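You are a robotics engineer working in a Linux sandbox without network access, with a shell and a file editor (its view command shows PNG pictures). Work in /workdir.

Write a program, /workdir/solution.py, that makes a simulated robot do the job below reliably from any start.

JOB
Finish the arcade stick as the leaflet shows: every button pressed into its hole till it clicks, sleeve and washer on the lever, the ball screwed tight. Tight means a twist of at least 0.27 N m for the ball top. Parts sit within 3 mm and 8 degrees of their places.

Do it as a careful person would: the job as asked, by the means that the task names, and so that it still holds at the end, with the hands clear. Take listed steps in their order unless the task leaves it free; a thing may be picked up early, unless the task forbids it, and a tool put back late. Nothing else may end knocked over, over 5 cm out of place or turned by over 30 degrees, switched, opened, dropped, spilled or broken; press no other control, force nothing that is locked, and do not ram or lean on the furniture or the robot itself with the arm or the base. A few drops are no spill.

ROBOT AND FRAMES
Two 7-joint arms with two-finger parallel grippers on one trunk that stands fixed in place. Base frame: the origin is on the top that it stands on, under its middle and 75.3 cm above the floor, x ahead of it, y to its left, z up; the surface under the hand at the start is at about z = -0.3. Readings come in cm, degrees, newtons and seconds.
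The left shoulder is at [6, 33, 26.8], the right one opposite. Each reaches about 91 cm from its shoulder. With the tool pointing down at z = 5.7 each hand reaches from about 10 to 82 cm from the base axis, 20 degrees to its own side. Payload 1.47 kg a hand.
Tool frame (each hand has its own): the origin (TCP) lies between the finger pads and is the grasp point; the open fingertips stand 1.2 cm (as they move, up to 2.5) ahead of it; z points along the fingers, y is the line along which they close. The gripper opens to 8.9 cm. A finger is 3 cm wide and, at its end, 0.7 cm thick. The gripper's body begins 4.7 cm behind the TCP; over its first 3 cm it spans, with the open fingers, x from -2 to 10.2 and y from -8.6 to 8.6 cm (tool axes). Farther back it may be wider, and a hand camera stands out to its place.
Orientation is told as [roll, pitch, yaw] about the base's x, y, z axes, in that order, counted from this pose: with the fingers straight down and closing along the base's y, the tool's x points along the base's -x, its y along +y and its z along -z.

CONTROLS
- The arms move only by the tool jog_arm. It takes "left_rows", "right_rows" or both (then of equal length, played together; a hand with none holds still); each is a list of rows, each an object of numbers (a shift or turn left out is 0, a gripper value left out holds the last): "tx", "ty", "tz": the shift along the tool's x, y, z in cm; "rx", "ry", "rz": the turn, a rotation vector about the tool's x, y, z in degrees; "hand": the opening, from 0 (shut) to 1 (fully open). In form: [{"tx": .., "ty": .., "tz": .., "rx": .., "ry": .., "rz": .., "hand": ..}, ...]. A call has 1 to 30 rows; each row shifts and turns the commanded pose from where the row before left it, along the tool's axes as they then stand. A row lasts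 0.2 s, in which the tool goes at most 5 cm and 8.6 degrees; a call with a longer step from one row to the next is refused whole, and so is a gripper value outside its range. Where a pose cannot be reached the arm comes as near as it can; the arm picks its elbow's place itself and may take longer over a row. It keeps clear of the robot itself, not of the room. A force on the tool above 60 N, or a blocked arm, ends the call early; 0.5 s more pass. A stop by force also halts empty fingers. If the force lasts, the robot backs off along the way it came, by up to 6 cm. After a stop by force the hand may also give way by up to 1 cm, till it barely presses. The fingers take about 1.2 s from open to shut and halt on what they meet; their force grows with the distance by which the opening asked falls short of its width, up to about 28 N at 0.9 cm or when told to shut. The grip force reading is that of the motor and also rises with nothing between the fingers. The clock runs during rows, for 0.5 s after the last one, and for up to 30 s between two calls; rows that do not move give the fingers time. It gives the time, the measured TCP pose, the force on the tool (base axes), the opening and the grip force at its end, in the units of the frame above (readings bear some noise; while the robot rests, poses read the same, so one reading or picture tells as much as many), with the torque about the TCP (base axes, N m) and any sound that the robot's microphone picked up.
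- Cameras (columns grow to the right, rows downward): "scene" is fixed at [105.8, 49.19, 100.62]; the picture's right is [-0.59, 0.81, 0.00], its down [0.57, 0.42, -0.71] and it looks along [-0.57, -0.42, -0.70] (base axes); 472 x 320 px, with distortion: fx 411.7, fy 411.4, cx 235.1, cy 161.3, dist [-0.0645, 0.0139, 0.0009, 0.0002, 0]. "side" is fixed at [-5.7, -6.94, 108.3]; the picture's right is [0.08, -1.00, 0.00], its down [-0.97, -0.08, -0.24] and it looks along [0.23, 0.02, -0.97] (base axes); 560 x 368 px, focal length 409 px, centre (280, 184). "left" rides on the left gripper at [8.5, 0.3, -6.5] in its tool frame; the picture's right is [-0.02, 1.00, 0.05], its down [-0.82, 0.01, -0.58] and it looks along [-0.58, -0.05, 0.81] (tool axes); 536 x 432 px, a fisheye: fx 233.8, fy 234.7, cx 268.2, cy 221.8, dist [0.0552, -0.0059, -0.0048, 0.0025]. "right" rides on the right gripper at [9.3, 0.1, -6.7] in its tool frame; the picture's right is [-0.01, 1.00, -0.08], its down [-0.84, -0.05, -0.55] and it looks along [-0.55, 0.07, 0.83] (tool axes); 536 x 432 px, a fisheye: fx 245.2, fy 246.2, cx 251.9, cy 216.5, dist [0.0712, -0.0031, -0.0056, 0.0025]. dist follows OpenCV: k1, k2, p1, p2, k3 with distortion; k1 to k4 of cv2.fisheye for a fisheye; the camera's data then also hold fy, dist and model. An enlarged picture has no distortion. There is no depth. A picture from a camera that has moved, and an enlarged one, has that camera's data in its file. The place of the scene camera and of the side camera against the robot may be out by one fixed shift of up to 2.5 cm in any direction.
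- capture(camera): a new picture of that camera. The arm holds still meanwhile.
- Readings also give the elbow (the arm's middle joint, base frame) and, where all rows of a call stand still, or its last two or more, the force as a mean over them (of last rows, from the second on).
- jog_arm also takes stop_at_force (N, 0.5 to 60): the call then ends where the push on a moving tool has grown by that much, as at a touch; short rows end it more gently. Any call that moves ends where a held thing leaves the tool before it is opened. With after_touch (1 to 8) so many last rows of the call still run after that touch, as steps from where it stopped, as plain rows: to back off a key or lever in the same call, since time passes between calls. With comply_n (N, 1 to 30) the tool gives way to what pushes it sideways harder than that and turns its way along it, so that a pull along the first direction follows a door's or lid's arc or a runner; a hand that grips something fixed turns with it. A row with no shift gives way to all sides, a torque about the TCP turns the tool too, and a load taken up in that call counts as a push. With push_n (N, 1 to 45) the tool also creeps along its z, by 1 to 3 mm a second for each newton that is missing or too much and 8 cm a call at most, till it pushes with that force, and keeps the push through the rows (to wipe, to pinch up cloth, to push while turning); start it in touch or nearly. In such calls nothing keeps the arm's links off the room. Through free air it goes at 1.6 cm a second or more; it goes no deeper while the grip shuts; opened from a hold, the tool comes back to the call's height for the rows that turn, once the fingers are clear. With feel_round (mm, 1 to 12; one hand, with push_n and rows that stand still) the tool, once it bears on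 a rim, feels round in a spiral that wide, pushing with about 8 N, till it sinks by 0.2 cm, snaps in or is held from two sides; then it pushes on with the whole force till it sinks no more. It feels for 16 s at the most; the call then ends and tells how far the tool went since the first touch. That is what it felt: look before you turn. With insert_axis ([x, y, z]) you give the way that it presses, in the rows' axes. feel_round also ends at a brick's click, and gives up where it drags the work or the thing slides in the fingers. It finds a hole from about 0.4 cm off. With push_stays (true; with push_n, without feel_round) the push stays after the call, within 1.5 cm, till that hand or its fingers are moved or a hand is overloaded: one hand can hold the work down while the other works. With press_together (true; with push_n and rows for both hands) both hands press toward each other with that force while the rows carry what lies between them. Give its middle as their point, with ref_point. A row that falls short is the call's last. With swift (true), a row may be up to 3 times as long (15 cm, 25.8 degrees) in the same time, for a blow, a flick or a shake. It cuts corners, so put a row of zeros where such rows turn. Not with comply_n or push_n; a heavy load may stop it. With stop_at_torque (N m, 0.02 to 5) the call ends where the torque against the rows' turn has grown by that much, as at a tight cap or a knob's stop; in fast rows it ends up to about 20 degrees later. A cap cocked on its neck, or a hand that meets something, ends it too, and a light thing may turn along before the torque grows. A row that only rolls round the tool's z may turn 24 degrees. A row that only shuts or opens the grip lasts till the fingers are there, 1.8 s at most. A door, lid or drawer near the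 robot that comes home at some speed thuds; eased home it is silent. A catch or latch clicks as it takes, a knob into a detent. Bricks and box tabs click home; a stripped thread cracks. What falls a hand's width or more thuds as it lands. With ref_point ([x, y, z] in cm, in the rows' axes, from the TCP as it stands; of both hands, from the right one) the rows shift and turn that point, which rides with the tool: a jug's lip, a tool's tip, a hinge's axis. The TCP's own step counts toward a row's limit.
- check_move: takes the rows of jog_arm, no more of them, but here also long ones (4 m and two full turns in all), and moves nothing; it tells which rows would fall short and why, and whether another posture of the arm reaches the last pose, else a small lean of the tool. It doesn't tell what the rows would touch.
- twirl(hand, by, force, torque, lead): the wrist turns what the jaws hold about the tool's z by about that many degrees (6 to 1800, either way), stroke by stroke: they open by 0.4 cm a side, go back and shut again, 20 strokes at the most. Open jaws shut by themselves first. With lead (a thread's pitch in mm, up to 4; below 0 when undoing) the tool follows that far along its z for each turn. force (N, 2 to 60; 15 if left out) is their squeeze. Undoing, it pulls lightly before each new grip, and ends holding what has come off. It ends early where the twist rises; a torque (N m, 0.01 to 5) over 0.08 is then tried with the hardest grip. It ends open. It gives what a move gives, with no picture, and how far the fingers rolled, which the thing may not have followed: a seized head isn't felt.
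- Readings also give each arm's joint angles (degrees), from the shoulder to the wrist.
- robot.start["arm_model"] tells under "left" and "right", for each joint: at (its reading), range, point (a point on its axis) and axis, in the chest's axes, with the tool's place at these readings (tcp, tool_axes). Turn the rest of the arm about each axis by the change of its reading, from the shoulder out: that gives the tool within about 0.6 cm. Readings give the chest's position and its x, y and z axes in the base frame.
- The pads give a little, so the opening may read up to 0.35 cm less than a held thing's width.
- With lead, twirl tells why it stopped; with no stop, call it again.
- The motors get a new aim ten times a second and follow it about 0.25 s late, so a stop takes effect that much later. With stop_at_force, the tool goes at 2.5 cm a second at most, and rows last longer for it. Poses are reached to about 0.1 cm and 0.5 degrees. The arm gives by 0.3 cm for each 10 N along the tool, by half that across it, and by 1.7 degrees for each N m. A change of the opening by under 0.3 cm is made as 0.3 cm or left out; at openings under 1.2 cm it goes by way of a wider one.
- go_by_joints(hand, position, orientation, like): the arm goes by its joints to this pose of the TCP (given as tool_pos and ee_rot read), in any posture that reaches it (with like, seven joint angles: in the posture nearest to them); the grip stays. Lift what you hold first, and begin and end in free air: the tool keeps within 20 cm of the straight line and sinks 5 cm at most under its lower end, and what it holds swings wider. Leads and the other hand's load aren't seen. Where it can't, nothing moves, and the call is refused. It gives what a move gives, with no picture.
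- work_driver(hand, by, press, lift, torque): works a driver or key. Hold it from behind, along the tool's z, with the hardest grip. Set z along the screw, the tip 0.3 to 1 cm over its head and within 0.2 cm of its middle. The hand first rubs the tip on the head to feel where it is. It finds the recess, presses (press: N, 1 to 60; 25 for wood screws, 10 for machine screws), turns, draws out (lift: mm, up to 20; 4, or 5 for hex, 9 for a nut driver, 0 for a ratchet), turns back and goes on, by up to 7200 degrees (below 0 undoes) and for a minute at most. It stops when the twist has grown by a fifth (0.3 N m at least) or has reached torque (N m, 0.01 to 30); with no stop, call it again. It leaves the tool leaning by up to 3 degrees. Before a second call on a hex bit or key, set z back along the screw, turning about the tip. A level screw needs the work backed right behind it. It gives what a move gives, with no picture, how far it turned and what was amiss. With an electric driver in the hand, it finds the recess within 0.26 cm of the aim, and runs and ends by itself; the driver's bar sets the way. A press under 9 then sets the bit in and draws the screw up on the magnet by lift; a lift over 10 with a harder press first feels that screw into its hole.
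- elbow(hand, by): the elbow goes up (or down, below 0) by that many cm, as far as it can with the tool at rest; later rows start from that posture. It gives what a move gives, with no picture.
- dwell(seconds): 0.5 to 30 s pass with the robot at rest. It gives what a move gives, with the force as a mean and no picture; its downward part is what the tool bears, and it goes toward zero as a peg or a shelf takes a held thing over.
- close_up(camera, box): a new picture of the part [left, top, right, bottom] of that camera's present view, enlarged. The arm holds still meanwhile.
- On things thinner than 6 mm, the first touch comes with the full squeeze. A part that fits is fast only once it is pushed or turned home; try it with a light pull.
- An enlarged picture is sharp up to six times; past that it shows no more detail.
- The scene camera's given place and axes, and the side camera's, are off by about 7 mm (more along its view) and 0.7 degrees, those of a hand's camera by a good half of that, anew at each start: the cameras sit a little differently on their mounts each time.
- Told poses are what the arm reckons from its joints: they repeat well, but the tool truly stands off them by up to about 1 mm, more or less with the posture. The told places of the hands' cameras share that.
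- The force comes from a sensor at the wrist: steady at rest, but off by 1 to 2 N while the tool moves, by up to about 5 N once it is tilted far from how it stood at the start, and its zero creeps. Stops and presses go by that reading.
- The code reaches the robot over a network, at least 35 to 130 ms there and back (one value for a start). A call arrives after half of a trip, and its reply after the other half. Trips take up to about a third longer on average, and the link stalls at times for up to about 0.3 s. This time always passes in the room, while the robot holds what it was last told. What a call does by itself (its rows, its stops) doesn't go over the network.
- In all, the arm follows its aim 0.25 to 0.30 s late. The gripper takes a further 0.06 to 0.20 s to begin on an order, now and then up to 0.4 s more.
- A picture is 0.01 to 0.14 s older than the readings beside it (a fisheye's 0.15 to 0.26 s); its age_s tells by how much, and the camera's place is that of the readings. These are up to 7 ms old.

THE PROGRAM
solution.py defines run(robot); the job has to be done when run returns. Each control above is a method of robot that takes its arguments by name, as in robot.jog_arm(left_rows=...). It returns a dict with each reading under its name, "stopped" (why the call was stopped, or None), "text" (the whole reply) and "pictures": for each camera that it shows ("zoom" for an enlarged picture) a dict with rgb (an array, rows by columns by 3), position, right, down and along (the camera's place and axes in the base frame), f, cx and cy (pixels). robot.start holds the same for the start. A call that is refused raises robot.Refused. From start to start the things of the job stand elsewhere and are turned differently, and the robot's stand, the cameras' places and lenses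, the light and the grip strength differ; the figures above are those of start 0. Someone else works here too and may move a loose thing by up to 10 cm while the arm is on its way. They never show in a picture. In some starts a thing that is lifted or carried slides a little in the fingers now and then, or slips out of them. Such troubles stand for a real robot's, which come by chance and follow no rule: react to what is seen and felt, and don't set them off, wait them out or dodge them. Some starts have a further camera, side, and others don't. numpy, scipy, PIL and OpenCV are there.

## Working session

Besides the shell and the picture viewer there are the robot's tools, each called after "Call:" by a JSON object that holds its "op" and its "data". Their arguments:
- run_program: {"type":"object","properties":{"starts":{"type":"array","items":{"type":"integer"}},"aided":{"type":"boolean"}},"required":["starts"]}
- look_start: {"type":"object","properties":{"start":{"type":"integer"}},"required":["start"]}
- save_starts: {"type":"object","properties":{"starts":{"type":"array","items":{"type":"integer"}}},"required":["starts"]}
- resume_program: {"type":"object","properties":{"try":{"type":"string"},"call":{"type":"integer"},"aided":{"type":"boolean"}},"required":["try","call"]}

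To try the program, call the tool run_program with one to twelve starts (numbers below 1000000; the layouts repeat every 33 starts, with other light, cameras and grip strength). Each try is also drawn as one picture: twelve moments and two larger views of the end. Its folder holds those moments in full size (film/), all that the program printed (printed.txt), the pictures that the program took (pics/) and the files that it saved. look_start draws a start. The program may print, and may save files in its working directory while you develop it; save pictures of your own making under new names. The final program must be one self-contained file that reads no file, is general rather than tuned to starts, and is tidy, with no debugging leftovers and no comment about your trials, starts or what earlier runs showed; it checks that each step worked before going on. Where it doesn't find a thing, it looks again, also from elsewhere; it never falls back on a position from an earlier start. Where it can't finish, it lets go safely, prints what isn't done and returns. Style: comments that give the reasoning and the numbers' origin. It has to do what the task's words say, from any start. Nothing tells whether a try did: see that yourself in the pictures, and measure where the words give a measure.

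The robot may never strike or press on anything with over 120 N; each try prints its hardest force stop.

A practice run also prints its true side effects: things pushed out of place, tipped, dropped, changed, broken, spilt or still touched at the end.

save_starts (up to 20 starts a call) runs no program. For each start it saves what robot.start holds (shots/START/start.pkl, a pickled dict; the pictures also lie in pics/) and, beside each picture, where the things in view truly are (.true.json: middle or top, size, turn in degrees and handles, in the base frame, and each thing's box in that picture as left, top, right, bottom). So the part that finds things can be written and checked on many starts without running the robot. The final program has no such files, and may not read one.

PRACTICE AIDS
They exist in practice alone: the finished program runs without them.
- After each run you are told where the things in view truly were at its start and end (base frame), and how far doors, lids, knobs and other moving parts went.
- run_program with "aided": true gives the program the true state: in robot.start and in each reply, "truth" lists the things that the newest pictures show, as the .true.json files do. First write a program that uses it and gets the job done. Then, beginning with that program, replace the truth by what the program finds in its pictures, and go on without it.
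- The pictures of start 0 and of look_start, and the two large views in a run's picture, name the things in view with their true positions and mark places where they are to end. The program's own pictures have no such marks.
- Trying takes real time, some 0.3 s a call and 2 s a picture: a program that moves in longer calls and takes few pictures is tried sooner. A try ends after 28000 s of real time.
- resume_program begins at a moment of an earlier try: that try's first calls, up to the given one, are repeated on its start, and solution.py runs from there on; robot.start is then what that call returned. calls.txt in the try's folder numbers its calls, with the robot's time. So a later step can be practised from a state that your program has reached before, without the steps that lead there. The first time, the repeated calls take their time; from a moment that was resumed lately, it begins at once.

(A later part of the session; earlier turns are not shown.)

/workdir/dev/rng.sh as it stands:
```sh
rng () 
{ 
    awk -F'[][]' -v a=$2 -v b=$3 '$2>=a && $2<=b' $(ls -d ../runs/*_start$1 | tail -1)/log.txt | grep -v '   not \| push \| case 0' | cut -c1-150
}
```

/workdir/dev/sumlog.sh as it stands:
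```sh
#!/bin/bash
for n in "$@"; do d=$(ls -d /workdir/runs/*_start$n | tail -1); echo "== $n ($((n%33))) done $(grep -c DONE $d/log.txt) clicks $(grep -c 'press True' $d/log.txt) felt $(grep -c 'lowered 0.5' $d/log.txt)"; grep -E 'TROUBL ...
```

Call:
{"op": "run_program", "data": {"starts": [69,72,42,45,48,50,51,52,56,64,65,92], "aided": true}}

```text
start 69: the program ran to its end; ended at 970 s after 618 calls; force stops 0; side effects: none; picture: runs/026_start69/film.png
truly, at the start (base frame, cm): arcade stick case middle [53.3, 5.7, 3.8], turned 94.0 degrees; shaft sleeve middle [68.1, 36.7, 1.1], turned 82.0 degrees; dust washer middle [43.2, 27.9, 1.3], turned -99.0 degrees; large red pushbutton middle [53.4, 28.2, 1.3], turned 57.0 degrees; large yellow pushbutton middle [40.0, -26.4, 0.4], turned -167.0 degrees; large green pushbutton middle [46.0, -23.2, 1.3], turned 138.0 degrees; large blue pushbutton middle [70.0, 2.9, 1.3], turned 56.0 degrees; large blue pushbutton middle [58.2, 38.9, 1.3], turned -144.0 degrees; large red pushbutton middle [68.2, 32.2, 1.3], turned -24.0 degrees; large yellow pushbutton middle [69.7, -15.8, 1.3], turned -83.0 degrees; large green pushbutton middle [51.9, -29.6, 0.4], turned -148.0 degrees; small white pushbutton middle [54.5, -11.6, 1.3], turned 97.0 degrees; small orange pushbutton middle [50.0, 24.8, 1.3], turned 145.0 degrees; small orange pushbutton middle [71.7, 17.0, 0.4], turned -138.0 degrees; small white pushbutton middle [47.2, -13.2, 1.3], turned -13.0 degrees; ball top middle [50.7, 41.7, 0.7], turned 86.0 degrees
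truly, at the end (base frame, cm): arcade stick case middle [53.5, 5.6, 3.8], turned 94.0 degrees; shaft sleeve middle [55.3, -2.2, 5.5], turned 153.0 degrees; dust washer middle [55.4, -2.2, 4.5], turned -147.0 degrees; large red pushbutton middle [56.5, 7.9, 3.9], turned 68.0 degrees; large yellow pushbutton middle [56.2, 11.4, 3.9], turned -160.0 degrees; large green pushbutton middle [56.6, 15.0, 3.9], turned 129.0 degrees; large blue pushbutton middle [52.9, 14.7, 3.9], turned -3.0 degrees; large blue pushbutton middle [58.0, 4.5, 3.9], turned 133.0 degrees; large red pushbutton middle [54.3, 4.3, 3.9], turned 4.0 degrees; large yellow pushbutton middle [52.8, 7.6, 3.9], turned -114.0 degrees; large green pushbutton middle [52.5, 11.2, 3.9], turned -176.0 degrees; small white pushbutton middle [47.1, 14.3, 3.9], turned 108.0 degrees; small orange pushbutton middle [47.6, 7.3, 3.9], turned 98.0 degrees; small orange pushbutton middle [47.4, 10.8, 3.9], turned -101.0 degrees; small white pushbutton middle [47.8, 3.9, 3.9], turned -10.0 degrees; ball top middle [55.3, -2.1, 8.3], turned 53.0 degrees
The arcade stick is finished.

start 72: the program ran to its end; ended at 1030 s after 617 calls; force stops 0; side effects: none; picture: runs/026_start72/film.png
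truly, at the start (base frame, cm): arcade stick case middle [51.9, -3.6, 4.4], turned 92.0 degrees; shaft sleeve middle [69.2, 3.5, 1.7], turned -18.0 degrees; dust washer middle [46.3, 21.9, 1.9], turned 71.0 degrees; large red pushbutton middle [62.3, -38.0, 1.0], turned -160.0 degrees; large yellow pushbutton middle [31.0, -25.9, 1.0], turned -82.0 degrees; large green pushbutton middle [72.5, -17.9, 1.0], turned 68.0 degrees; large blue pushbutton middle [62.7, 17.6, 1.9], turned -24.0 degrees; large blue pushbutton middle [40.6, -36.2, 1.0], turned -159.0 degrees; large red pushbutton middle [64.6, -11.1, 1.9], turned 164.0 degrees; large yellow pushbutton middle [66.0, -3.3, 1.9], turned 10.0 degrees; large green pushbutton middle [42.1, 15.3, 1.9], turned 76.0 degrees; small white pushbutton middle [39.3, -5.2, 1.9], turned 158.0 degrees; small orange pushbutton middle [55.3, 19.9, 1.9], turned -57.0 degrees; small orange pushbutton middle [70.0, 19.6, 1.9], turned -154.0 degrees; small white pushbutton middle [62.5, -29.7, 1.9], turned 7.0 degrees; ball top middle [48.3, -21.7, 2.2], turned -62.0 degrees
truly, at the end (base frame, cm): arcade stick case middle [51.5, -3.4, 4.4], turned 92.0 degrees; shaft sleeve middle [53.1, -11.2, 6.1], turned 19.0 degrees; dust washer middle [53.1, -11.1, 5.1], turned 111.0 degrees; large red pushbutton middle [54.6, -1.2, 4.5], turned -100.0 degrees; large yellow pushbutton middle [54.5, 2.3, 4.5], turned -40.0 degrees; large green pushbutton middle [50.8, 2.2, 4.5], turned 108.0 degrees; large blue pushbutton middle [51.2, 5.8, 4.5], turned 17.0 degrees; large blue pushbutton middle [56.1, -4.6, 4.5], turned -90.0 degrees; large red pushbutton middle [52.3, -4.7, 4.5], turned -75.0 degrees; large yellow pushbutton middle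 [50.9, -1.3, 4.5], turned -91.0 degrees; large green pushbutton middle [55.0, 5.9, 4.5], turned 74.0 degrees; small white pushbutton middle [45.8, -4.9, 4.5], turned 168.0 degrees; small orange pushbutton middle [45.7, -1.5, 4.5], turned -158.0 degrees; small orange pushbutton middle [45.6, 2.1, 4.5], turned -117.0 degrees; small white pushbutton middle [45.5, 5.6, 4.5], turned -25.0 degrees; ball top middle [53.1, -11.2, 8.8], turned 127.0 degrees
The arcade stick is finished.

start 42: the program ran to its end; ended at 1027 s after 609 calls; force stops 0; side effects: none; picture: runs/026_start42/film.png
truly, at the start (base frame, cm): arcade stick case middle [48.8, 7.6, 3.9], turned 66.0 degrees; shaft sleeve middle [42.2, 35.0, 1.2], turned 65.0 degrees; dust washer middle [44.0, 30.3, 1.3], turned -89.0 degrees; large red pushbutton middle [63.1, 8.3, 1.4], turned -6.0 degrees; large yellow pushbutton middle [58.9, 31.2, 1.4], turned 64.0 degrees; large green pushbutton middle [69.6, 13.3, 0.4], turned -111.0 degrees; large blue pushbutton middle [65.0, 18.1, 1.4], turned -73.0 degrees; large blue pushbutton middle [33.7, -27.6, 0.4], turned -117.0 degrees; large red pushbutton middle [48.8, 27.9, 1.4], turned 70.0 degrees; large yellow pushbutton middle [37.1, 20.4, 1.4], turned -93.0 degrees; large green pushbutton middle [54.6, -14.2, 1.4], turned 90.0 degrees; small white pushbutton middle [58.0, 36.2, 1.4], turned -145.0 degrees; small orange pushbutton middle [50.1, -19.6, 1.4], turned -25.0 degrees; small orange pushbutton middle [62.1, 20.9, 1.4], turned -25.0 degrees; small white pushbutton middle [25.3, -18.4, 0.4], turned -174.0 degrees; ball top middle [49.4, -25.9, 1.7], turned 136.0 degrees
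truly, at the end (base frame, cm): arcade stick case middle [48.8, 7.5, 3.9], turned 66.0 degrees; shaft sleeve middle [46.9, -0.1, 5.6], turned 120.0 degrees; dust washer middle [46.9, -0.1, 4.6], turned -78.0 degrees; large red pushbutton middle [52.6, 8.1, 4.0], turned -33.0 degrees; large yellow pushbutton middle [49.2, 9.6, 4.0], turned 22.0 degrees; large green pushbutton middle [50.6, 12.8, 4.0], turned 160.0 degrees; large blue pushbutton middle [52.6, 15.8, 4.0], turned -63.0 degrees; large blue pushbutton middle [52.4, 4.4, 4.0], turned 150.0 degrees; large red pushbutton middle [49.0, 5.9, 4.0], turned 126.0 degrees; large yellow pushbutton middle [54.0, 11.3, 4.0], turned -173.0 degrees; large green pushbutton middle [56.0, 14.3, 4.0], turned 70.0 degrees; small white pushbutton middle [43.1, 8.6, 4.0], turned -145.0 degrees; small orange pushbutton middle [45.9, 14.9, 4.0], turned -32.0 degrees; small orange pushbutton middle [44.5, 11.7, 4.0], turned -55.0 degrees; small white pushbutton middle [47.4, 18.2, 4.0], turned -104.0 degrees; ball top middle [46.9, -0.2, 8.3], turned -77.0 degrees
The arcade stick is finished.

start 45: the program ran to its end; ended at 1164 s after 673 calls; force stops 0; side effects: none; picture: runs/026_start45/film.png
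truly, at the start (base frame, cm): arcade stick case middle [54.2, 9.1, 4.1], turned 109.0 degrees; shaft sleeve middle [66.2, 29.8, 1.3], turned 64.0 degrees; dust washer middle [44.4, 31.2, 1.4], turned 83.0 degrees; large red pushbutton middle [53.4, -28.4, 0.5], turned -14.0 degrees; large yellow pushbutton middle [65.2, 44.0, 1.5], turned -28.0 degrees; large green pushbutton middle [79.5, -4.8, 0.5], turned 90.0 degrees; large blue pushbutton middle [57.4, 28.0, 1.5], turned -153.0 degrees; large blue pushbutton middle [65.2, -15.0, 1.5], turned 83.0 degrees; large red pushbutton middle [48.6, -20.1, 1.5], turned 94.0 degrees; large yellow pushbutton middle [69.2, 5.4, 1.5], turned -140.0 degrees; large green pushbutton middle [67.2, 18.5, 1.5], turned 150.0 degrees; small white pushbutton middle [71.8, -3.9, 1.5], turned 120.0 degrees; small orange pushbutton middle [51.0, 32.1, 1.5], turned -158.0 degrees; small orange pushbutton middle [36.7, 32.7, 0.5], turned -18.0 degrees; small white pushbutton middle [43.6, -24.1, 0.5], turned 106.0 degrees; ball top middle [42.4, 44.5, 0.8], turned 64.0 degrees
truly, at the end (base frame, cm): arcade stick case middle [54.2, 9.1, 4.1], turned 108.0 degrees; shaft sleeve middle [58.0, 1.8, 5.8], turned 85.0 degrees; dust washer middle [58.0, 1.8, 4.8], turned 126.0 degrees; large red pushbutton middle [56.6, 12.1, 4.1], turned 43.0 degrees; large yellow pushbutton middle [52.9, 10.9, 4.1], turned -19.0 degrees; large green pushbutton middle [54.8, 19.2, 4.1], turned 76.0 degrees; large blue pushbutton middle [51.2, 18.0, 4.1], turned -132.0 degrees; large blue pushbutton middle [59.0, 9.2, 4.1], turned 114.0 degrees; large red pushbutton middle [55.4, 8.0, 4.1], turned 138.0 degrees; large yellow pushbutton middle [55.4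, 15.6, 4.1], turned -94.0 degrees; large green pushbutton middle [51.8, 14.4, 4.1], turned 141.0 degrees; small white pushbutton middle [49.0, 5.9, 4.1], turned 98.0 degrees; small orange pushbutton middle [47.9, 9.3, 4.1], turned -131.0 degrees; small orange pushbutton middle [46.8, 12.7, 4.1], turned -59.0 degrees; small white pushbutton middle [45.6, 16.2, 4.1], turned 66.0 degrees; ball top middle [58.0, 1.9, 8.6], turned -137.0 degrees
The arcade stick is finished.

start 48: the program did not end by itself; ended at 193 s after 186 calls; force stops 0; side effects: none; picture: runs/026_start48/film.png
truly, at the start (base frame, cm): arcade stick case middle [56.2, 6.3, 4.5], turned 89.0 degrees; shaft sleeve middle [51.2, 31.3, 1.8], turned 120.0 degrees; dust washer middle [44.6, 29.1, 2.0], turned -89.0 degrees; large red pushbutton middle [59.5, 23.9, 2.0], turned -98.0 degrees; large yellow pushbutton middle [49.2, -16.9, 2.0], turned -130.0 degrees; large green pushbutton middle [72.4, -7.8, 2.0], turned -106.0 degrees; large blue pushbutton middle [63.8, -20.8, 2.0], turned -154.0 degrees; large blue pushbutton middle [70.2, 18.0, 2.0], turned 50.0 degrees; large red pushbutton middle [72.4, -2.0, 2.0], turned -159.0 degrees; large yellow pushbutton middle [48.7, 43.1, 1.1], turned -73.0 degrees; large green pushbutton middle [57.3, -13.4, 2.0], turned 57.0 degrees; small white pushbutton middle [63.9, 28.1, 2.0], turned 61.0 degrees; small orange pushbutton middle [40.1, -23.3, 1.1], turned 172.0 degrees; small orange pushbutton middle [74.0, 30.7, 1.1], turned 57.0 degrees; small white pushbutton middle [52.6, -24.0, 2.0], turned -46.0 degrees; ball top middle [70.2, -20.6, 2.3], turned 24.0 degrees
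truly, at the end (base frame, cm): arcade stick case middle [56.2, 6.3, 4.5], turned 89.0 degrees; shaft sleeve middle [51.2, 31.3, 1.8], turned 120.0 degrees; dust washer middle [44.6, 29.1, 2.0], turned -89.0 degrees; large red pushbutton middle [59.5, 23.9, 2.0], turned -98.0 degrees; large yellow pushbutton middle [49.2, -16.9, 2.0], turned -130.0 degrees; large green pushbutton middle [72.4, -7.8, 2.0], turned -106.0 degrees; large blue pushbutton middle [63.8, -20.8, 2.0], turned -154.0 degrees; large blue pushbutton middle [70.2, 18.0, 2.0], turned 50.0 degrees; large red pushbutton middle [72.4, -2.0, 2.0], turned -159.0 degrees; large yellow pushbutton middle [48.7, 43.1, 1.1], turned -73.0 degrees; large green pushbutton middle [57.3, -13.4, 2.0], turned 57.0 degrees; small white pushbutton middle [63.9, 28.1, 2.0], turned 61.0 degrees; small orange pushbutton middle [40.1, -23.3, 1.1], turned 172.0 degrees; small orange pushbutton middle [74.0, 30.7, 1.1], turned 57.0 degrees; small white pushbutton middle [52.6, -24.0, 2.0], turned -46.0 degrees; ball top middle [70.2, -20.6, 2.3], turned 24.0 degrees

start 50: the program ran to its end; ended at 1092 s after 655 calls; force stops 0; side effects: none; picture: runs/026_start50/film.png
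truly, at the start (base frame, cm): arcade stick case middle [44.9, -2.5, 4.3], turned 76.0 degrees; shaft sleeve middle [34.7, 11.7, 1.7], turned -177.0 degrees; dust washer middle [40.9, 22.9, 1.8], turned -90.0 degrees; large red pushbutton middle [61.8, 0.7, 1.8], turned -21.0 degrees; large yellow pushbutton middle [39.9, -32.3, 1.8], turned -152.0 degrees; large green pushbutton middle [21.9, -29.1, 0.9], turned -157.0 degrees; large blue pushbutton middle [52.6, 17.8, 1.8], turned 84.0 degrees; large blue pushbutton middle [50.5, -26.0, 1.8], turned 89.0 degrees; large red pushbutton middle [64.5, -12.3, 0.9], turned -68.0 degrees; large yellow pushbutton middle [40.8, 37.0, 0.9], turned 2.0 degrees; large green pushbutton middle [48.2, -19.2, 1.8], turned -167.0 degrees; small white pushbutton middle [56.5, 19.7, 1.8], turned -135.0 degrees; small orange pushbutton middle [32.0, -1.2, 1.8], turned 149.0 degrees; small orange pushbutton middle [47.0, 35.2, 0.9], turned 22.0 degrees; small white pushbutton middle [44.5, -37.9, 0.9], turned -103.0 degrees; ball top middle [41.9, 15.8, 2.1], turned -63.0 degrees
truly, at the end (base frame, cm): arcade stick case middle [45.0, -2.5, 4.3], turned 76.0 degrees; shaft sleeve middle [44.4, -10.4, 6.0], turned 173.0 degrees; dust washer middle [44.5, -10.5, 5.0], turned -51.0 degrees; large red pushbutton middle [48.5, -1.3, 4.4], turned 39.0 degrees; large yellow pushbutton middle [45.0, -0.4, 4.4], turned 157.0 degrees; large green pushbutton middle [50.8, 5.3, 4.4], turned -168.0 degrees; large blue pushbutton middle [49.0, -4.9, 4.4], turned 52.0 degrees; large blue pushbutton middle [47.2, 6.2, 4.4], turned 50.0 degrees; large red pushbutton middle [45.4, -4.0, 4.4], turned 12.0 degrees; large yellow pushbutton middle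 [49.4, 2.1, 4.4], turned -8.0 degrees; large green pushbutton middle [45.8, 3.0, 4.4], turned 165.0 degrees; small white pushbutton middle [39.2, -2.4, 4.4], turned -136.0 degrees; small orange pushbutton middle [40.9, 4.2, 4.4], turned 71.0 degrees; small orange pushbutton middle [40.0, 0.8, 4.4], turned -50.0 degrees; small white pushbutton middle [41.7, 7.6, 4.4], turned -129.0 degrees; ball top middle [44.4, -10.3, 8.7], turned 147.0 degrees
The arcade stick is finished.

start 51: the program ran to its end; ended at 1088 s after 651 calls; force stops 0; side effects: none; picture: runs/026_start51/film.png
truly, at the start (base frame, cm): arcade stick case middle [56.7, 8.6, 4.5], turned 97.0 degrees; shaft sleeve middle [72.7, 26.1, 1.7], turned -101.0 degrees; dust washer middle [44.9, 31.1, 1.9], turned 84.0 degrees; large red pushbutton middle [74.5, 4.4, 1.9], turned -156.0 degrees; large yellow pushbutton middle [77.8, -0.4, 0.9], turned -173.0 degrees; large green pushbutton middle [60.3, 42.0, 1.9], turned -31.0 degrees; large blue pushbutton middle [57.2, 29.3, 1.9], turned 18.0 degrees; large blue pushbutton middle [69.6, 37.5, 1.9], turned 104.0 degrees; large red pushbutton middle [76.3, -21.8, 1.9], turned -151.0 degrees; large yellow pushbutton middle [57.2, -16.3, 1.9], turned 44.0 degrees; large green pushbutton middle [42.0, -17.8, 0.9], turned -63.0 degrees; small white pushbutton middle [63.8, 26.6, 1.9], turned -129.0 degrees; small orange pushbutton middle [70.0, -23.7, 1.9], turned -105.0 degrees; small orange pushbutton middle [76.1, 28.9, 0.9], turned -44.0 degrees; small white pushbutton middle [46.7, -11.1, 1.9], turned 33.0 degrees; ball top middle [41.2, 36.0, 2.2], turned -79.0 degrees
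truly, at the end (base frame, cm): arcade stick case middle [61.2, 8.8, 4.5], turned 66.0 degrees; shaft sleeve middle [59.1, 0.8, 6.3], turned -102.0 degrees; dust washer middle [59.1, 0.8, 5.2], turned 98.0 degrees; large red pushbutton middle [61.4, 7.2, 4.6], turned -75.0 degrees; large yellow pushbutton middle [61.5, 11.0, 4.6], turned 106.0 degrees; large green pushbutton middle [63.0, 14.3, 4.6], turned -151.0 degrees; large blue pushbutton middle [65.0, 17.4, 4.6], turned -2.0 degrees; large blue pushbutton middle [64.9, 5.6, 4.6], turned 7.0 degrees; large red pushbutton middle [65.1, 9.4, 4.6], turned 168.0 degrees; large yellow pushbutton middle [66.5, 12.8, 4.6], turned -66.0 degrees; large green pushbutton middle [68.6, 15.9, 4.6], turned -40.0 degrees; small white pushbutton middle [59.6, 19.8, 4.6], turned -117.0 degrees; small orange pushbutton middle [58.1, 16.5, 4.6], turned -110.0 degrees; small orange pushbutton middle [56.6, 13.1, 4.6], turned -121.0 degrees; small white pushbutton middle [55.2, 9.9, 4.6], turned 18.0 degrees; ball top middle [59.2, 0.8, 9.1], turned -31.0 degrees
The arcade stick is finished.

start 52: the program ran to its end; ended at 1015 s after 628 calls; force stops 0; side effects: none; picture: runs/026_start52/film.png
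truly, at the start (base frame, cm): arcade stick case middle [50.8, 2.0, 4.3], turned 87.0 degrees; shaft sleeve middle [50.4, 24.7, 1.7], turned -5.0 degrees; dust washer middle [46.3, 23.8, 1.8], turned 94.0 degrees; large red pushbutton middle [42.9, -32.8, 0.9], turned 27.0 degrees; large yellow pushbutton middle [57.0, -26.4, 1.9], turned 125.0 degrees; large green pushbutton middle [52.9, -18.8, 1.9], turned 115.0 degrees; large blue pushbutton middle [57.7, 19.3, 1.9], turned 48.0 degrees; large blue pushbutton middle [42.3, -21.9, 1.9], turned -67.0 degrees; large red pushbutton middle [56.1, 32.8, 1.9], turned 68.0 degrees; large yellow pushbutton middle [67.6, 30.0, 1.9], turned -172.0 degrees; large green pushbutton middle [33.5, -27.0, 0.9], turned 114.0 degrees; small white pushbutton middle [63.7, 22.6, 1.9], turned 169.0 degrees; small orange pushbutton middle [75.0, -8.2, 0.9], turned 155.0 degrees; small orange pushbutton middle [46.4, 37.1, 0.9], turned -19.0 degrees; small white pushbutton middle [39.8, -16.4, 1.9], turned 40.0 degrees; ball top middle [39.9, 36.2, 1.2], turned -80.0 degrees
truly, at the end (base frame, cm): arcade stick case middle [50.8, 1.9, 4.3], turned 87.0 degrees; shaft sleeve middle [51.8, -5.8, 6.0], turned -56.0 degrees; dust washer middle [51.9, -5.9, 5.0], turned 79.0 degrees; large red pushbutton middle [54.0, 3.8, 4.4], turned 139.0 degrees; large yellow pushbutton middle [54.1, 7.3, 4.4], turned -155.0 degrees; large green pushbutton middle [50.5, 7.5, 4.4], turned 75.0 degrees; large blue pushbutton middle [51.2, 10.9, 4.4], turned 48.0 degrees; large blue pushbutton middle [55.1, 0.4, 4.4], turned -107.0 degrees; large red pushbutton middle [51.5, 0.6, 4.4], turned 86.0 degrees; large yellow pushbutton middle [50.3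, 4.0, 4.4], turned 118.0 degrees; large green pushbutton middle [54.9, 10.7, 4.4], turned 156.0 degrees; small white pushbutton middle [45.1, 0.9, 4.4], turned 167.0 degrees; small orange pushbutton middle [45.3, 4.2, 4.4], turned 75.0 degrees; small orange pushbutton middle [45.5, 7.7, 4.4], turned -8.0 degrees; small white pushbutton middle [45.6, 11.2, 4.4], turned 59.0 degrees; ball top middle [51.7, -5.8, 8.7], turned -32.0 degrees
The arcade stick is finished.

start 56: the program ran to its end; ended at 1433 s after 1219 calls; force stops 0; side effects: none; picture: runs/026_start56/film.png
truly, at the start (base frame, cm): arcade stick case middle [52.9, 7.9, 4.3], turned 100.0 degrees; shaft sleeve middle [44.3, -2.3, 1.7], turned -19.0 degrees; dust washer middle [42.4, 30.2, 1.8], turned -67.0 degrees; large red pushbutton middle [59.1, 34.5, 1.9], turned 73.0 degrees; large yellow pushbutton middle [60.1, -8.2, 1.9], turned 150.0 degrees; large green pushbutton middle [71.5, -2.5, 1.9], turned 108.0 degrees; large blue pushbutton middle [66.1, -7.9, 1.9], turned -95.0 degrees; large blue pushbutton middle [46.4, -8.6, 1.9], turned 175.0 degrees; large red pushbutton middle [56.3, 46.5, 0.9], turned -53.0 degrees; large yellow pushbutton middle [50.3, 37.0, 1.9], turned 163.0 degrees; large green pushbutton middle [77.1, -13.4, 0.9], turned -171.0 degrees; small white pushbutton middle [54.1, 26.5, 1.9], turned -24.0 degrees; small orange pushbutton middle [65.9, 11.0, 1.9], turned -114.0 degrees; small orange pushbutton middle [47.5, 29.8, 1.9], turned -37.0 degrees; small white pushbutton middle [78.4, -20.1, 0.9], turned -117.0 degrees; ball top middle [68.8, 43.0, 1.2], turned -69.0 degrees
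truly, at the end (base frame, cm): arcade stick case middle [52.8, 8.0, 4.3], turned 100.0 degrees; shaft sleeve middle [55.4, 0.6, 6.0], turned 85.0 degrees; dust washer middle [55.5, 0.7, 5.0], turned -48.0 degrees; large red pushbutton middle [55.5, 10.5, 4.4], turned 64.0 degrees; large yellow pushbutton middle [54.9, 13.9, 4.4], turned -179.0 degrees; large green pushbutton middle [51.3, 13.3, 4.4], turned 170.0 degrees; large blue pushbutton middle [51.3, 16.8, 4.4], turned -94.0 degrees; large blue pushbutton middle [57.4, 7.4, 4.4], turned 128.0 degrees; large red pushbutton middle [53.8, 6.8, 4.4], turned -30.0 degrees; large yellow pushbutton middle [51.9, 9.9, 4.4], turned 114.0 degrees; large green pushbutton middle [54.9, 17.4, 4.4], turned -100.0 degrees; small white pushbutton middle [47.5, 5.7, 4.4], turned -5.0 degrees; small orange pushbutton middle [46.3, 12.4, 4.4], turned -147.0 degrees; small orange pushbutton middle [46.9, 9.0, 4.4], turned -63.0 degrees; small white pushbutton middle [45.8, 15.9, 4.4], turned -19.0 degrees; ball top middle [70.0, 13.7, 2.1], turned 165.0 degrees
Stopped at ball: no hand can take it.  Not done: ball.

start 64: the program ran to its end; ended at 1053 s after 664 calls; force stops 0; side effects: none; picture: runs/026_start64/film.png
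truly, at the start (base frame, cm): arcade stick case middle [51.7, 25.2, 4.2], turned 122.0 degrees; shaft sleeve middle [45.5, 10.7, 1.4], turned -45.0 degrees; dust washer middle [30.6, 40.4, 1.5], turned 103.0 degrees; large red pushbutton middle [55.1, -9.3, 1.6], turned -139.0 degrees; large yellow pushbutton middle [45.1, 46.8, 1.6], turned -18.0 degrees; large green pushbutton middle [60.5, 36.1, 1.6], turned -146.0 degrees; large blue pushbutton middle [52.9, 43.8, 1.6], turned -147.0 degrees; large blue pushbutton middle [69.6, 3.1, 1.6], turned -17.0 degrees; large red pushbutton middle [54.7, -2.4, 1.6], turned -28.0 degrees; large yellow pushbutton middle [48.3, 61.6, 1.6], turned -114.0 degrees; large green pushbutton middle [62.7, 8.2, 1.6], turned -51.0 degrees; small white pushbutton middle [51.4, 1.6, 1.6], turned -165.0 degrees; small orange pushbutton middle [39.2, 41.9, 1.6], turned -141.0 degrees; small orange pushbutton middle [60.8, 46.6, 0.6], turned -37.0 degrees; small white pushbutton middle [70.5, -1.6, 1.6], turned 55.0 degrees; ball top middle [53.9, 58.1, 0.9], turned 46.0 degrees
truly, at the end (base frame, cm): arcade stick case middle [51.8, 25.1, 4.2], turned 122.0 degrees; shaft sleeve middle [57.2, 19.0, 6.0], turned -33.0 degrees; dust washer middle [57.2, 19.1, 4.9], turned 102.0 degrees; large red pushbutton middle [53.4, 28.7, 4.3], turned -68.0 degrees; large yellow pushbutton middle [51.4, 31.8, 4.3], turned -24.0 degrees; large green pushbutton middle [48.2, 29.8, 4.3], turned 142.0 degrees; large blue pushbutton middle [46.7, 33.2, 4.3], turned 102.0 degrees; large blue pushbutton middle [56.4, 26.4, 4.3], turned -126.0 degrees; large red pushbutton middle [53.2, 24.4, 4.3], turned 72.0 degrees; large yellow pushbutton middle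 [50.1, 26.7, 4.3], turned 137.0 degrees; large green pushbutton middle [50.0, 35.2, 4.3], turned -80.0 degrees; small white pushbutton middle [47.5, 20.8, 4.3], turned 175.0 degrees; small orange pushbutton middle [43.6, 26.9, 4.3], turned -158.0 degrees; small orange pushbutton middle [45.6, 23.8, 4.3], turned 15.0 degrees; small white pushbutton middle [41.7, 30.0, 4.3], turned 87.0 degrees; ball top middle [57.2, 19.0, 8.8], turned 121.0 degrees
The arcade stick is finished.

start 65: the program ran to its end; ended at 1004 s after 610 calls; force stops 0; side effects: none; picture: runs/026_start65/film.png
truly, at the start (base frame, cm): arcade stick case middle [50.0, 16.3, 4.5], turned 120.0 degrees; shaft sleeve middle [37.4, 48.3, 1.0], turned 148.0 degrees; dust washer middle [39.1, 34.7, 2.0], turned 125.0 degrees; large red pushbutton middle [50.0, 38.0, 2.1], turned 160.0 degrees; large yellow pushbutton middle [47.1, -1.3, 2.1], turned -134.0 degrees; large green pushbutton middle [59.7, 46.7, 2.1], turned -42.0 degrees; large blue pushbutton middle [63.9, 21.7, 2.1], turned -115.0 degrees; large blue pushbutton middle [76.9, 0.9, 1.2], turned 73.0 degrees; large red pushbutton middle [52.3, 47.7, 2.1], turned 46.0 degrees; large yellow pushbutton middle [40.7, 42.7, 2.1], turned 35.0 degrees; large green pushbutton middle [75.3, 6.2, 1.2], turned -100.0 degrees; small white pushbutton middle [44.8, 32.2, 2.1], turned -156.0 degrees; small orange pushbutton middle [48.7, -23.4, 1.2], turned 77.0 degrees; small orange pushbutton middle [60.2, -4.8, 2.1], turned 144.0 degrees; small white pushbutton middle [64.2, 31.8, 2.1], turned -170.0 degrees; ball top middle [48.3, -18.4, 2.4], turned -8.0 degrees
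truly, at the end (base frame, cm): arcade stick case middle [50.0, 16.3, 4.5], turned 120.0 degrees; shaft sleeve middle [54.9, 10.3, 6.2], turned 120.0 degrees; dust washer middle [55.0, 10.3, 5.2], turned 165.0 degrees; large red pushbutton middle [51.6, 19.6, 4.6], turned 127.0 degrees; large yellow pushbutton middle [48.5, 17.8, 4.6], turned -70.0 degrees; large green pushbutton middle [48.7, 25.8, 4.6], turned -64.0 degrees; large blue pushbutton middle [45.6, 24.0, 4.6], turned -59.0 degrees; large blue pushbutton middle [54.4, 17.3, 4.6], turned 122.0 degrees; large red pushbutton middle [51.3, 15.5, 4.6], turned 73.0 degrees; large yellow pushbutton middle [49.9, 22.5, 4.6], turned 63.0 degrees; large green pushbutton middle [46.8, 20.7, 4.6], turned -148.0 degrees; small white pushbutton middle [45.8, 12.4, 4.6], turned 155.0 degrees; small orange pushbutton middle [44.2, 15.3, 4.6], turned 97.0 degrees; small orange pushbutton middle [42.5, 18.2, 4.6], turned -136.0 degrees; small white pushbutton middle [40.8, 21.2, 4.6], turned -131.0 degrees; ball top middle [54.9, 10.3, 8.8], turned -139.0 degrees
The arcade stick is finished.

start 92: the program ran to its end; ended at 1864 s after 1501 calls; force stops 0; side effects: none; picture: runs/026_start92/film.png
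truly, at the start (base frame, cm): arcade stick case middle [41.5, -19.4, 4.6], turned 61.0 degrees; shaft sleeve middle [30.1, -13.6, 2.0], turned -108.0 degrees; dust washer middle [47.6, 2.8, 2.1], turned -141.0 degrees; large red pushbutton middle [29.4, -50.0, 2.1], turned -165.0 degrees; large yellow pushbutton middle [7.7, -44.9, 1.2], turned 168.0 degrees; large green pushbutton middle [49.8, -31.4, 2.1], turned -24.0 degrees; large blue pushbutton middle [60.5, -4.4, 2.1], turned 17.0 degrees; large blue pushbutton middle [33.0, -37.7, 2.1], turned -3.0 degrees; large red pushbutton middle [64.1, -21.8, 1.2], turned 162.0 degrees; large yellow pushbutton middle [56.6, -7.5, 2.1], turned 160.0 degrees; large green pushbutton middle [27.1, -53.5, 1.6], turned -159.0 degrees; small white pushbutton middle [67.4, -7.3, 2.1], turned -81.0 degrees; small orange pushbutton middle [26.6, -17.6, 2.1], turned 44.0 degrees; small orange pushbutton middle [50.6, -5.1, 2.1], turned -90.0 degrees; small white pushbutton middle [19.8, -28.7, 2.1], turned 0.0 degrees; ball top middle [52.2, 1.7, 2.4], turned -145.0 degrees
truly, at the end (base frame, cm): arcade stick case middle [40.8, -19.1, 4.6], turned 63.0 degrees; shaft sleeve middle [30.1, -13.6, 2.0], turned -108.0 degrees; dust washer middle [47.6, 2.8, 2.1], turned -141.0 degrees; large red pushbutton middle [29.4, -50.0, 2.1], turned -165.0 degrees; large yellow pushbutton middle [7.7, -44.9, 1.2], turned 168.0 degrees; large green pushbutton middle [49.8, -31.4, 2.1], turned -24.0 degrees; large blue pushbutton middle [60.5, -4.4, 2.1], turned 17.0 degrees; large blue pushbutton middle [33.0, -37.7, 2.1], turned -3.0 degrees; large red pushbutton middle [64.1, -21.8, 1.2], turned 162.0 degrees; large yellow pushbutton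 middle [56.6, -7.5, 2.1], turned 160.0 degrees; large green pushbutton middle [27.1, -53.5, 1.6], turned -159.0 degrees; small white pushbutton middle [35.1, -17.7, 4.7], turned -159.0 degrees; small orange pushbutton middle [36.7, -14.7, 4.7], turned 72.0 degrees; small orange pushbutton middle [38.3, -11.6, 4.8], turned -94.0 degrees; small white pushbutton middle [23.1, -38.5, 2.1], turned 0.0 degrees; ball top middle [52.2, 1.7, 2.4], turned -145.0 degrees
CRASH ture(camera=arm.name)['pictures'][arm.name]
              ~~~~~~~~~~~~~~~~~~^^^^^^^^^^^^^^^^^
  File "solution.py", line 2341, in call
    if len(_Rec.calls) > 1500: raise RuntimeError('too many calls')
                               ^^^^^^^^^^^^^^^^^^^^^^^^^^^^^^^^^^^^
RuntimeError: too many calls
```

```bash
cd /workdir/dev; N=9 ./sumlog.sh 69 72 42 45 50 51 52 64 65; . ./rng.sh; echo; rng 48 150 300 | tail -8; ls -la ../runs/026_start48; tail -3 ../runs/026_start48/calls.txt | cut -c1-200; cat ../runs/026_start48/printed.txt
```

```text
== 69 (3) done 15 clicks 12 felt 2
[614] twirl TIGHT 82.0 3 [55.38, -2.2, 10.26] [23.0, 35.0, 16.0, 91.0, -11.0, 56.0, 2.0]
[618] real 1592.6 cpu 62.12
== 72 (6) done 15 clicks 12 felt 6
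[147] CLOSER ball [48.29, -21.74, 2.23] 0.56
[613] twirl TIGHT 82.0 3 [53.12, -11.21, 10.55] [24.0, 18.0, 1.0, 115.0, -0.0, 47.0, 6.0]
[617] real 1667.34 cpu 59.25
== 42 (9) done 15 clicks 12 felt 4
[147] CLOSER large button [33.81, -27.66, 0.55] 0.57
[158] CLOSER ball [49.48, -25.97, 1.93] 0.55
[543] REFUSED go_by_joints it found no way there; nothing moved
[604] twirl TIGHT 10.0 2 [46.89, -0.19, 10.05] [26.0, 20.0, 13.0, 114.0, -6.0, 46.0, -56.0]
[609] real 1655.79 cpu 76.57
== 45 (12) done 15 clicks 12 felt 7
[142] CLOSER small button [43.48, -24.31, 0.16] 0.52
[298] SLID 0.91 [0.22, -0.01, -0.42] 0.59 ERR [0.14, -0.0, -0.36] tilt 1/1
[298] SLID 0.92 [0.22, -0.01, -0.42] 0.58 ERR [0.15, -0.0, -0.37] tilt 1/1
[410] SLID 0.83 [0.25, 0.01, -0.43] 6.47 ERR [0.17, 0.03, -0.33] tilt 6/0
[410] SLID 0.83 [0.25, 0.01, -0.43] 6.45 ERR [0.17, 0.03, -0.33] tilt 6/0
[410] SLID 0.93 [0.22, -0.0, -0.46] 0.47 ERR [0.13, 0.02, -0.36] tilt 1/0
[564] PUT [54.64, -13.55, 1.87] 57.0 5.78
[587] SHOWN 0.85 8.37 ERR [-0.03, -0.24, 0.1] tilt 83/81
[592] PUT [54.64, -13.55, 1.75] 0.0 5.2
== 50 (17) done 15 clicks 12 felt 4
[176] TROUBLE small button 1 it is no longer where it was seen
[280]   < jog_arm 370.0 stopped in row 6 (right hand): the held thing left the tool; the commanded pose is now the measured one []
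[280] TROUBLE small button 4 the right arm stopped: stopped in row 6 (right hand): the held thing left the tool; the commanded pose is now t
[650] twirl TIGHT 82.0 3 [44.4, -10.33, 10.47] [26.0, 6.0, 4.0, 132.0, -0.0, 41.0, 4.0]
[655] real 1773.46 cpu 91.45
== 51 (18) done 15 clicks 12 felt 2
[147] CLOSER washer [44.86, 31.08, 2.1] 0.6
[184] TROUBLE small button 1 it is no longer where it was seen
[344] REPLAN
[646] twirl TIGHT 1.0 2 [59.13, 0.68, 10.96] [33.0, 36.0, -2.0, 86.0, 1.0, 58.0, 76.0]
[651] real 1772.91 cpu 73.66
== 52 (19) done 15 clicks 12 felt 4
[148] CLOSER large button [43.03, -32.91, 1.08] 0.62
[157] CLOSER large button [33.55, -27.14, 1.0] 0.61
[166] CLOSER washer [46.38, 23.8, 1.94] 0.6
[203] TROUBLE small button 1 it is no longer where it was seen
[624] twirl TIGHT 127.0 3 [51.7, -5.73, 10.48] [28.0, 32.0, 15.0, 94.0, -10.0, 54.0, 2.0]
[628] real 1559.27 cpu 110.0
== 64 (31) done 15 clicks 12 felt 2
[332] TROUBLE upper button 2 it is not in the fingers
[596] PUT [60.73, 0.46, 2.04] 0.0 1.57
[617] SHOWN 0.91 1.41 ERR [-0.04, 0.14, 0.04] tilt 57/56
[659] twirl TIGHT 30.0 2 [57.28, 18.97, 10.56] [17.0, 20.0, -2.0, 112.0, -0.0, 49.0, 71.0]
[664] real 1766.45 cpu 89.42
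== 65 (32) done 15 clicks 12 felt 5
[499]   < go_by_joints 700.5 stopped (left hand): the held thing left the tool; the commanded pose is now the measured one []
[499] TROUBLE sleeve the left arm stopped: stopped (left hand): the held thing left the tool; the commanded pose is now the measured one
[606] twirl TIGHT 83.0 3 [54.88, 10.41, 10.74] [10.0, 22.0, 16.0, 110.0, -7.0, 49.0, -10.0]
[610] real 1674.69 cpu 84.32

[153] found 0 small button [52.47, -23.86, 2.03] 0.0 0.73 0.39 [173.0, 165.0, 163.0]
[153] found 0 large button [63.66, -20.72, 2.03] 0.0 0.72 0.24 [33.0, 68.0, 143.0]
[153] found 0 sleeve [51.18, 31.29, 1.88] 0.0 0.67 0.46 [92.0, 86.0, 82.0]
[153] CLOSER large button [49.01, -16.78, 1.65] 0.6
[164] found 0 large button [48.92, -17.08, 2.03] 0.0 0.93 0.37 [172.0, 129.0, 14.0]
[164] CLOSER ball [70.06, -20.59, 1.99] 0.57
[173] thread 0.0 [0.0, 0.0, 1.0]
[173] found 0 ball [70.0, -20.85, 2.34] 0.0 0.68 0.68 [142.0, 25.0, 32.0]
total 38276
drwxr-xr-x  4 agent agent     4096 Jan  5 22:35 .
drwxr-xr-x 71 agent agent     4096 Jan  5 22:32 ..
-rw-r--r--  1 agent agent     3701 Jan  1  1970 calls.txt
drwxr-xr-x  2 agent agent     4096 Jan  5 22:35 film
-rw-r--r--  1 agent agent  1520970 Jan  1  1970 film.png
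-rw-r--r--  1 agent agent     2430 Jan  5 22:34 log.txt
drwxr-xr-x  2 agent agent    12288 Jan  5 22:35 pics
-rw-r--r--  1 agent agent        0 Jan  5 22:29 printed.txt
-rw-r--r--  1 agent agent 37502983 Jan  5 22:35 rec.pkl
-rw-r--r--  1 agent agent   124086 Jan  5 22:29 solution.py
184 188.0 s jog_arm
185 190.1 s jog_arm
186 193.1 s go_by_joints
```

```bash
cd /workdir/dev; . ./rng.sh; N=24 ./sumlog.sh 92; grep -n 'DONE washer' ../runs/026_start56/log.txt; sed -n '/DONE washer/,$p' ../runs/026_start56/log.txt | grep -v '   not \| push \| case 0' | cut -c1-140 | head -50
```

```text
== 92 (26) done 2 clicks 2 felt 3
[148] CLOSER small button [19.78, -28.66, 2.1] 0.62
[159] CLOSER ball [52.22, 1.75, 2.26] 0.48
[210] TROUBLE small button 1 it is not in its place
[294] PUT [23.11, -38.4, 2.16] 0.0 4.95
[303] TROUBLE small button 1 it is no longer where it was seen
[374] TROUBLE small button 3 it is not in its place
[429] CLOSER small button [38.32, -11.58, 6.05] 0.53
[572] CLOSER sleeve [30.11, -13.57, 1.97] 0.66
[581] CLOSER large button [27.06, -53.42, 1.59] 0.64
[590] CLOSER washer [47.65, 2.87, 2.08] 0.6
[601] CLOSER ball [52.25, 1.74, 2.35] 0.58
[610] CLOSER small button [38.24, -11.58, 6.1] 0.45
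[621] COMB [3.72, -32.55, 1.42] ['small button']
[626] COMB [82.98, -7.13, 1.42] ['small button']
[637] COMB [37.24, -67.83, 1.42] ['small button']
[646] COMB [-2.71, -47.74, 1.42] ['small button']
[655] CLOSER small button [8.4, -58.69, 2.47] 0.4
[664] COMB [83.81, 7.27, 1.42] ['small button']
[675] COMB [49.46, 28.14, 1.42] ['small button']
[684] TROUBLE small button 3 it is not in sight
[813] CLOSER washer [47.64, 2.86, 2.17] 0.64
[824] CLOSER ball [52.25, 1.76, 2.41] 0.57
[833] CLOSER sleeve [30.14, -13.56, 1.95] 0.56
[844] CLOSER small button [25.09, -51.36, 1.24] 0.47
173:[531] DONE washer 778.8
[531] DONE washer 778.8
[531] PICK ball left [68.85, 42.97, 1.18] 0.0 lam 0.0 cost 0.13
[536] hover 0.92 [0.01, 0.05, -0.02] hue 3 ERR [0.07, 0.03, -0.04] tilt 0/0
[536] thread 0.0 [0.0, 0.0, 1.0]
[539] gripped -0.08 [-0.1, -0.2, 0.3]
[541]   < go_by_joints 795.2 stopped (left hand): the held thing left the tool; the commanded pose is now the measured one []
[541] TROUBLE ball the left arm stopped: stopped (left hand): the held thing left the tool; the commanded pose is now the measured one
[551] thread 0.49 [0.5, 0.05, 0.87]
[551] found 0 ball [69.98, 13.59, 2.11] 150.43 0.69 0.69 [168.0, 39.0, 20.0]
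[551] NO PLAN ball [69.98, 13.59, 2.11] 150.43
[556] case search 0.63 [52.84, 7.95, 4.83] 99
[682] thread 0.48 [0.5, 0.05, 0.87]
[682] found 0 ball [70.02, 13.63, 2.18] 149.58 0.7 0.7 [158.0, 39.0, 22.0]
[682] NO PLAN ball [70.02, 13.63, 2.18] 149.58
[682] TROUBLE ball no hand can take it
[682] NO PLAN ball [70.02, 13.63, 2.18] 149.58
[685] case search 0.63 [52.71, 8.05, 4.9] 99
[807] CLOSER ball [70.04, 13.62, 2.38] 0.51
[818] thread 0.5 [0.45, 0.05, 0.89]
[818] found 0 ball [70.02, 13.62, 2.23] 151.22 0.91 0.91 [176.0, 40.0, 19.0]
[818] NO PLAN ball [70.02, 13.62, 2.23] 151.22
[818] TROUBLE ball no hand can take it
[818] NO PLAN ball [70.02, 13.62, 2.23] 151.22
[823] case search 0.64 [52.86, 7.98, 4.94] 99
[948] CLOSER ball [70.06, 13.58, 2.19] 0.66
[959] thread 0.51 [0.45, 0.05, 0.89]
[959] found 0 ball [69.99, 13.59, 2.21] 151.43 0.92 0.92 [180.0, 41.0, 19.0]
[959] NO PLAN ball [69.99, 13.59, 2.21] 151.43
[959] TROUBLE ball no hand can take it
[959] NO PLAN ball [69.99, 13.59, 2.21] 151.43
[964] case search 0.63 [52.82, 8.11, 4.93] 99
[1089] thread 0.48 [0.5, 0.05, 0.87]
[1089] found 0 ball [70.05, 13.59, 2.2] 151.03 0.68 0.68 [156.0, 37.0, 21.0]
[1089] NO PLAN ball [70.05, 13.59, 2.2] 151.03
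[1089] TROUBLE ball no hand can take it
[1089] NO PLAN ball [70.05, 13.59, 2.2] 151.03
[1092] case search 0.62 [52.76, 8.01, 4.91] 99
[1217] thread 0.44 [0.5, 0.05, 0.87]
[1217] found 0 ball [70.01, 13.57, 2.21] 150.27 0.68 0.68 [163.0, 39.0, 21.0]
[1217] NO PLAN ball [70.01, 13.57, 2.21] 150.27
[1217] TROUBLE ball no hand can take it
[1219] real 3151.07 cpu 1081.75
```

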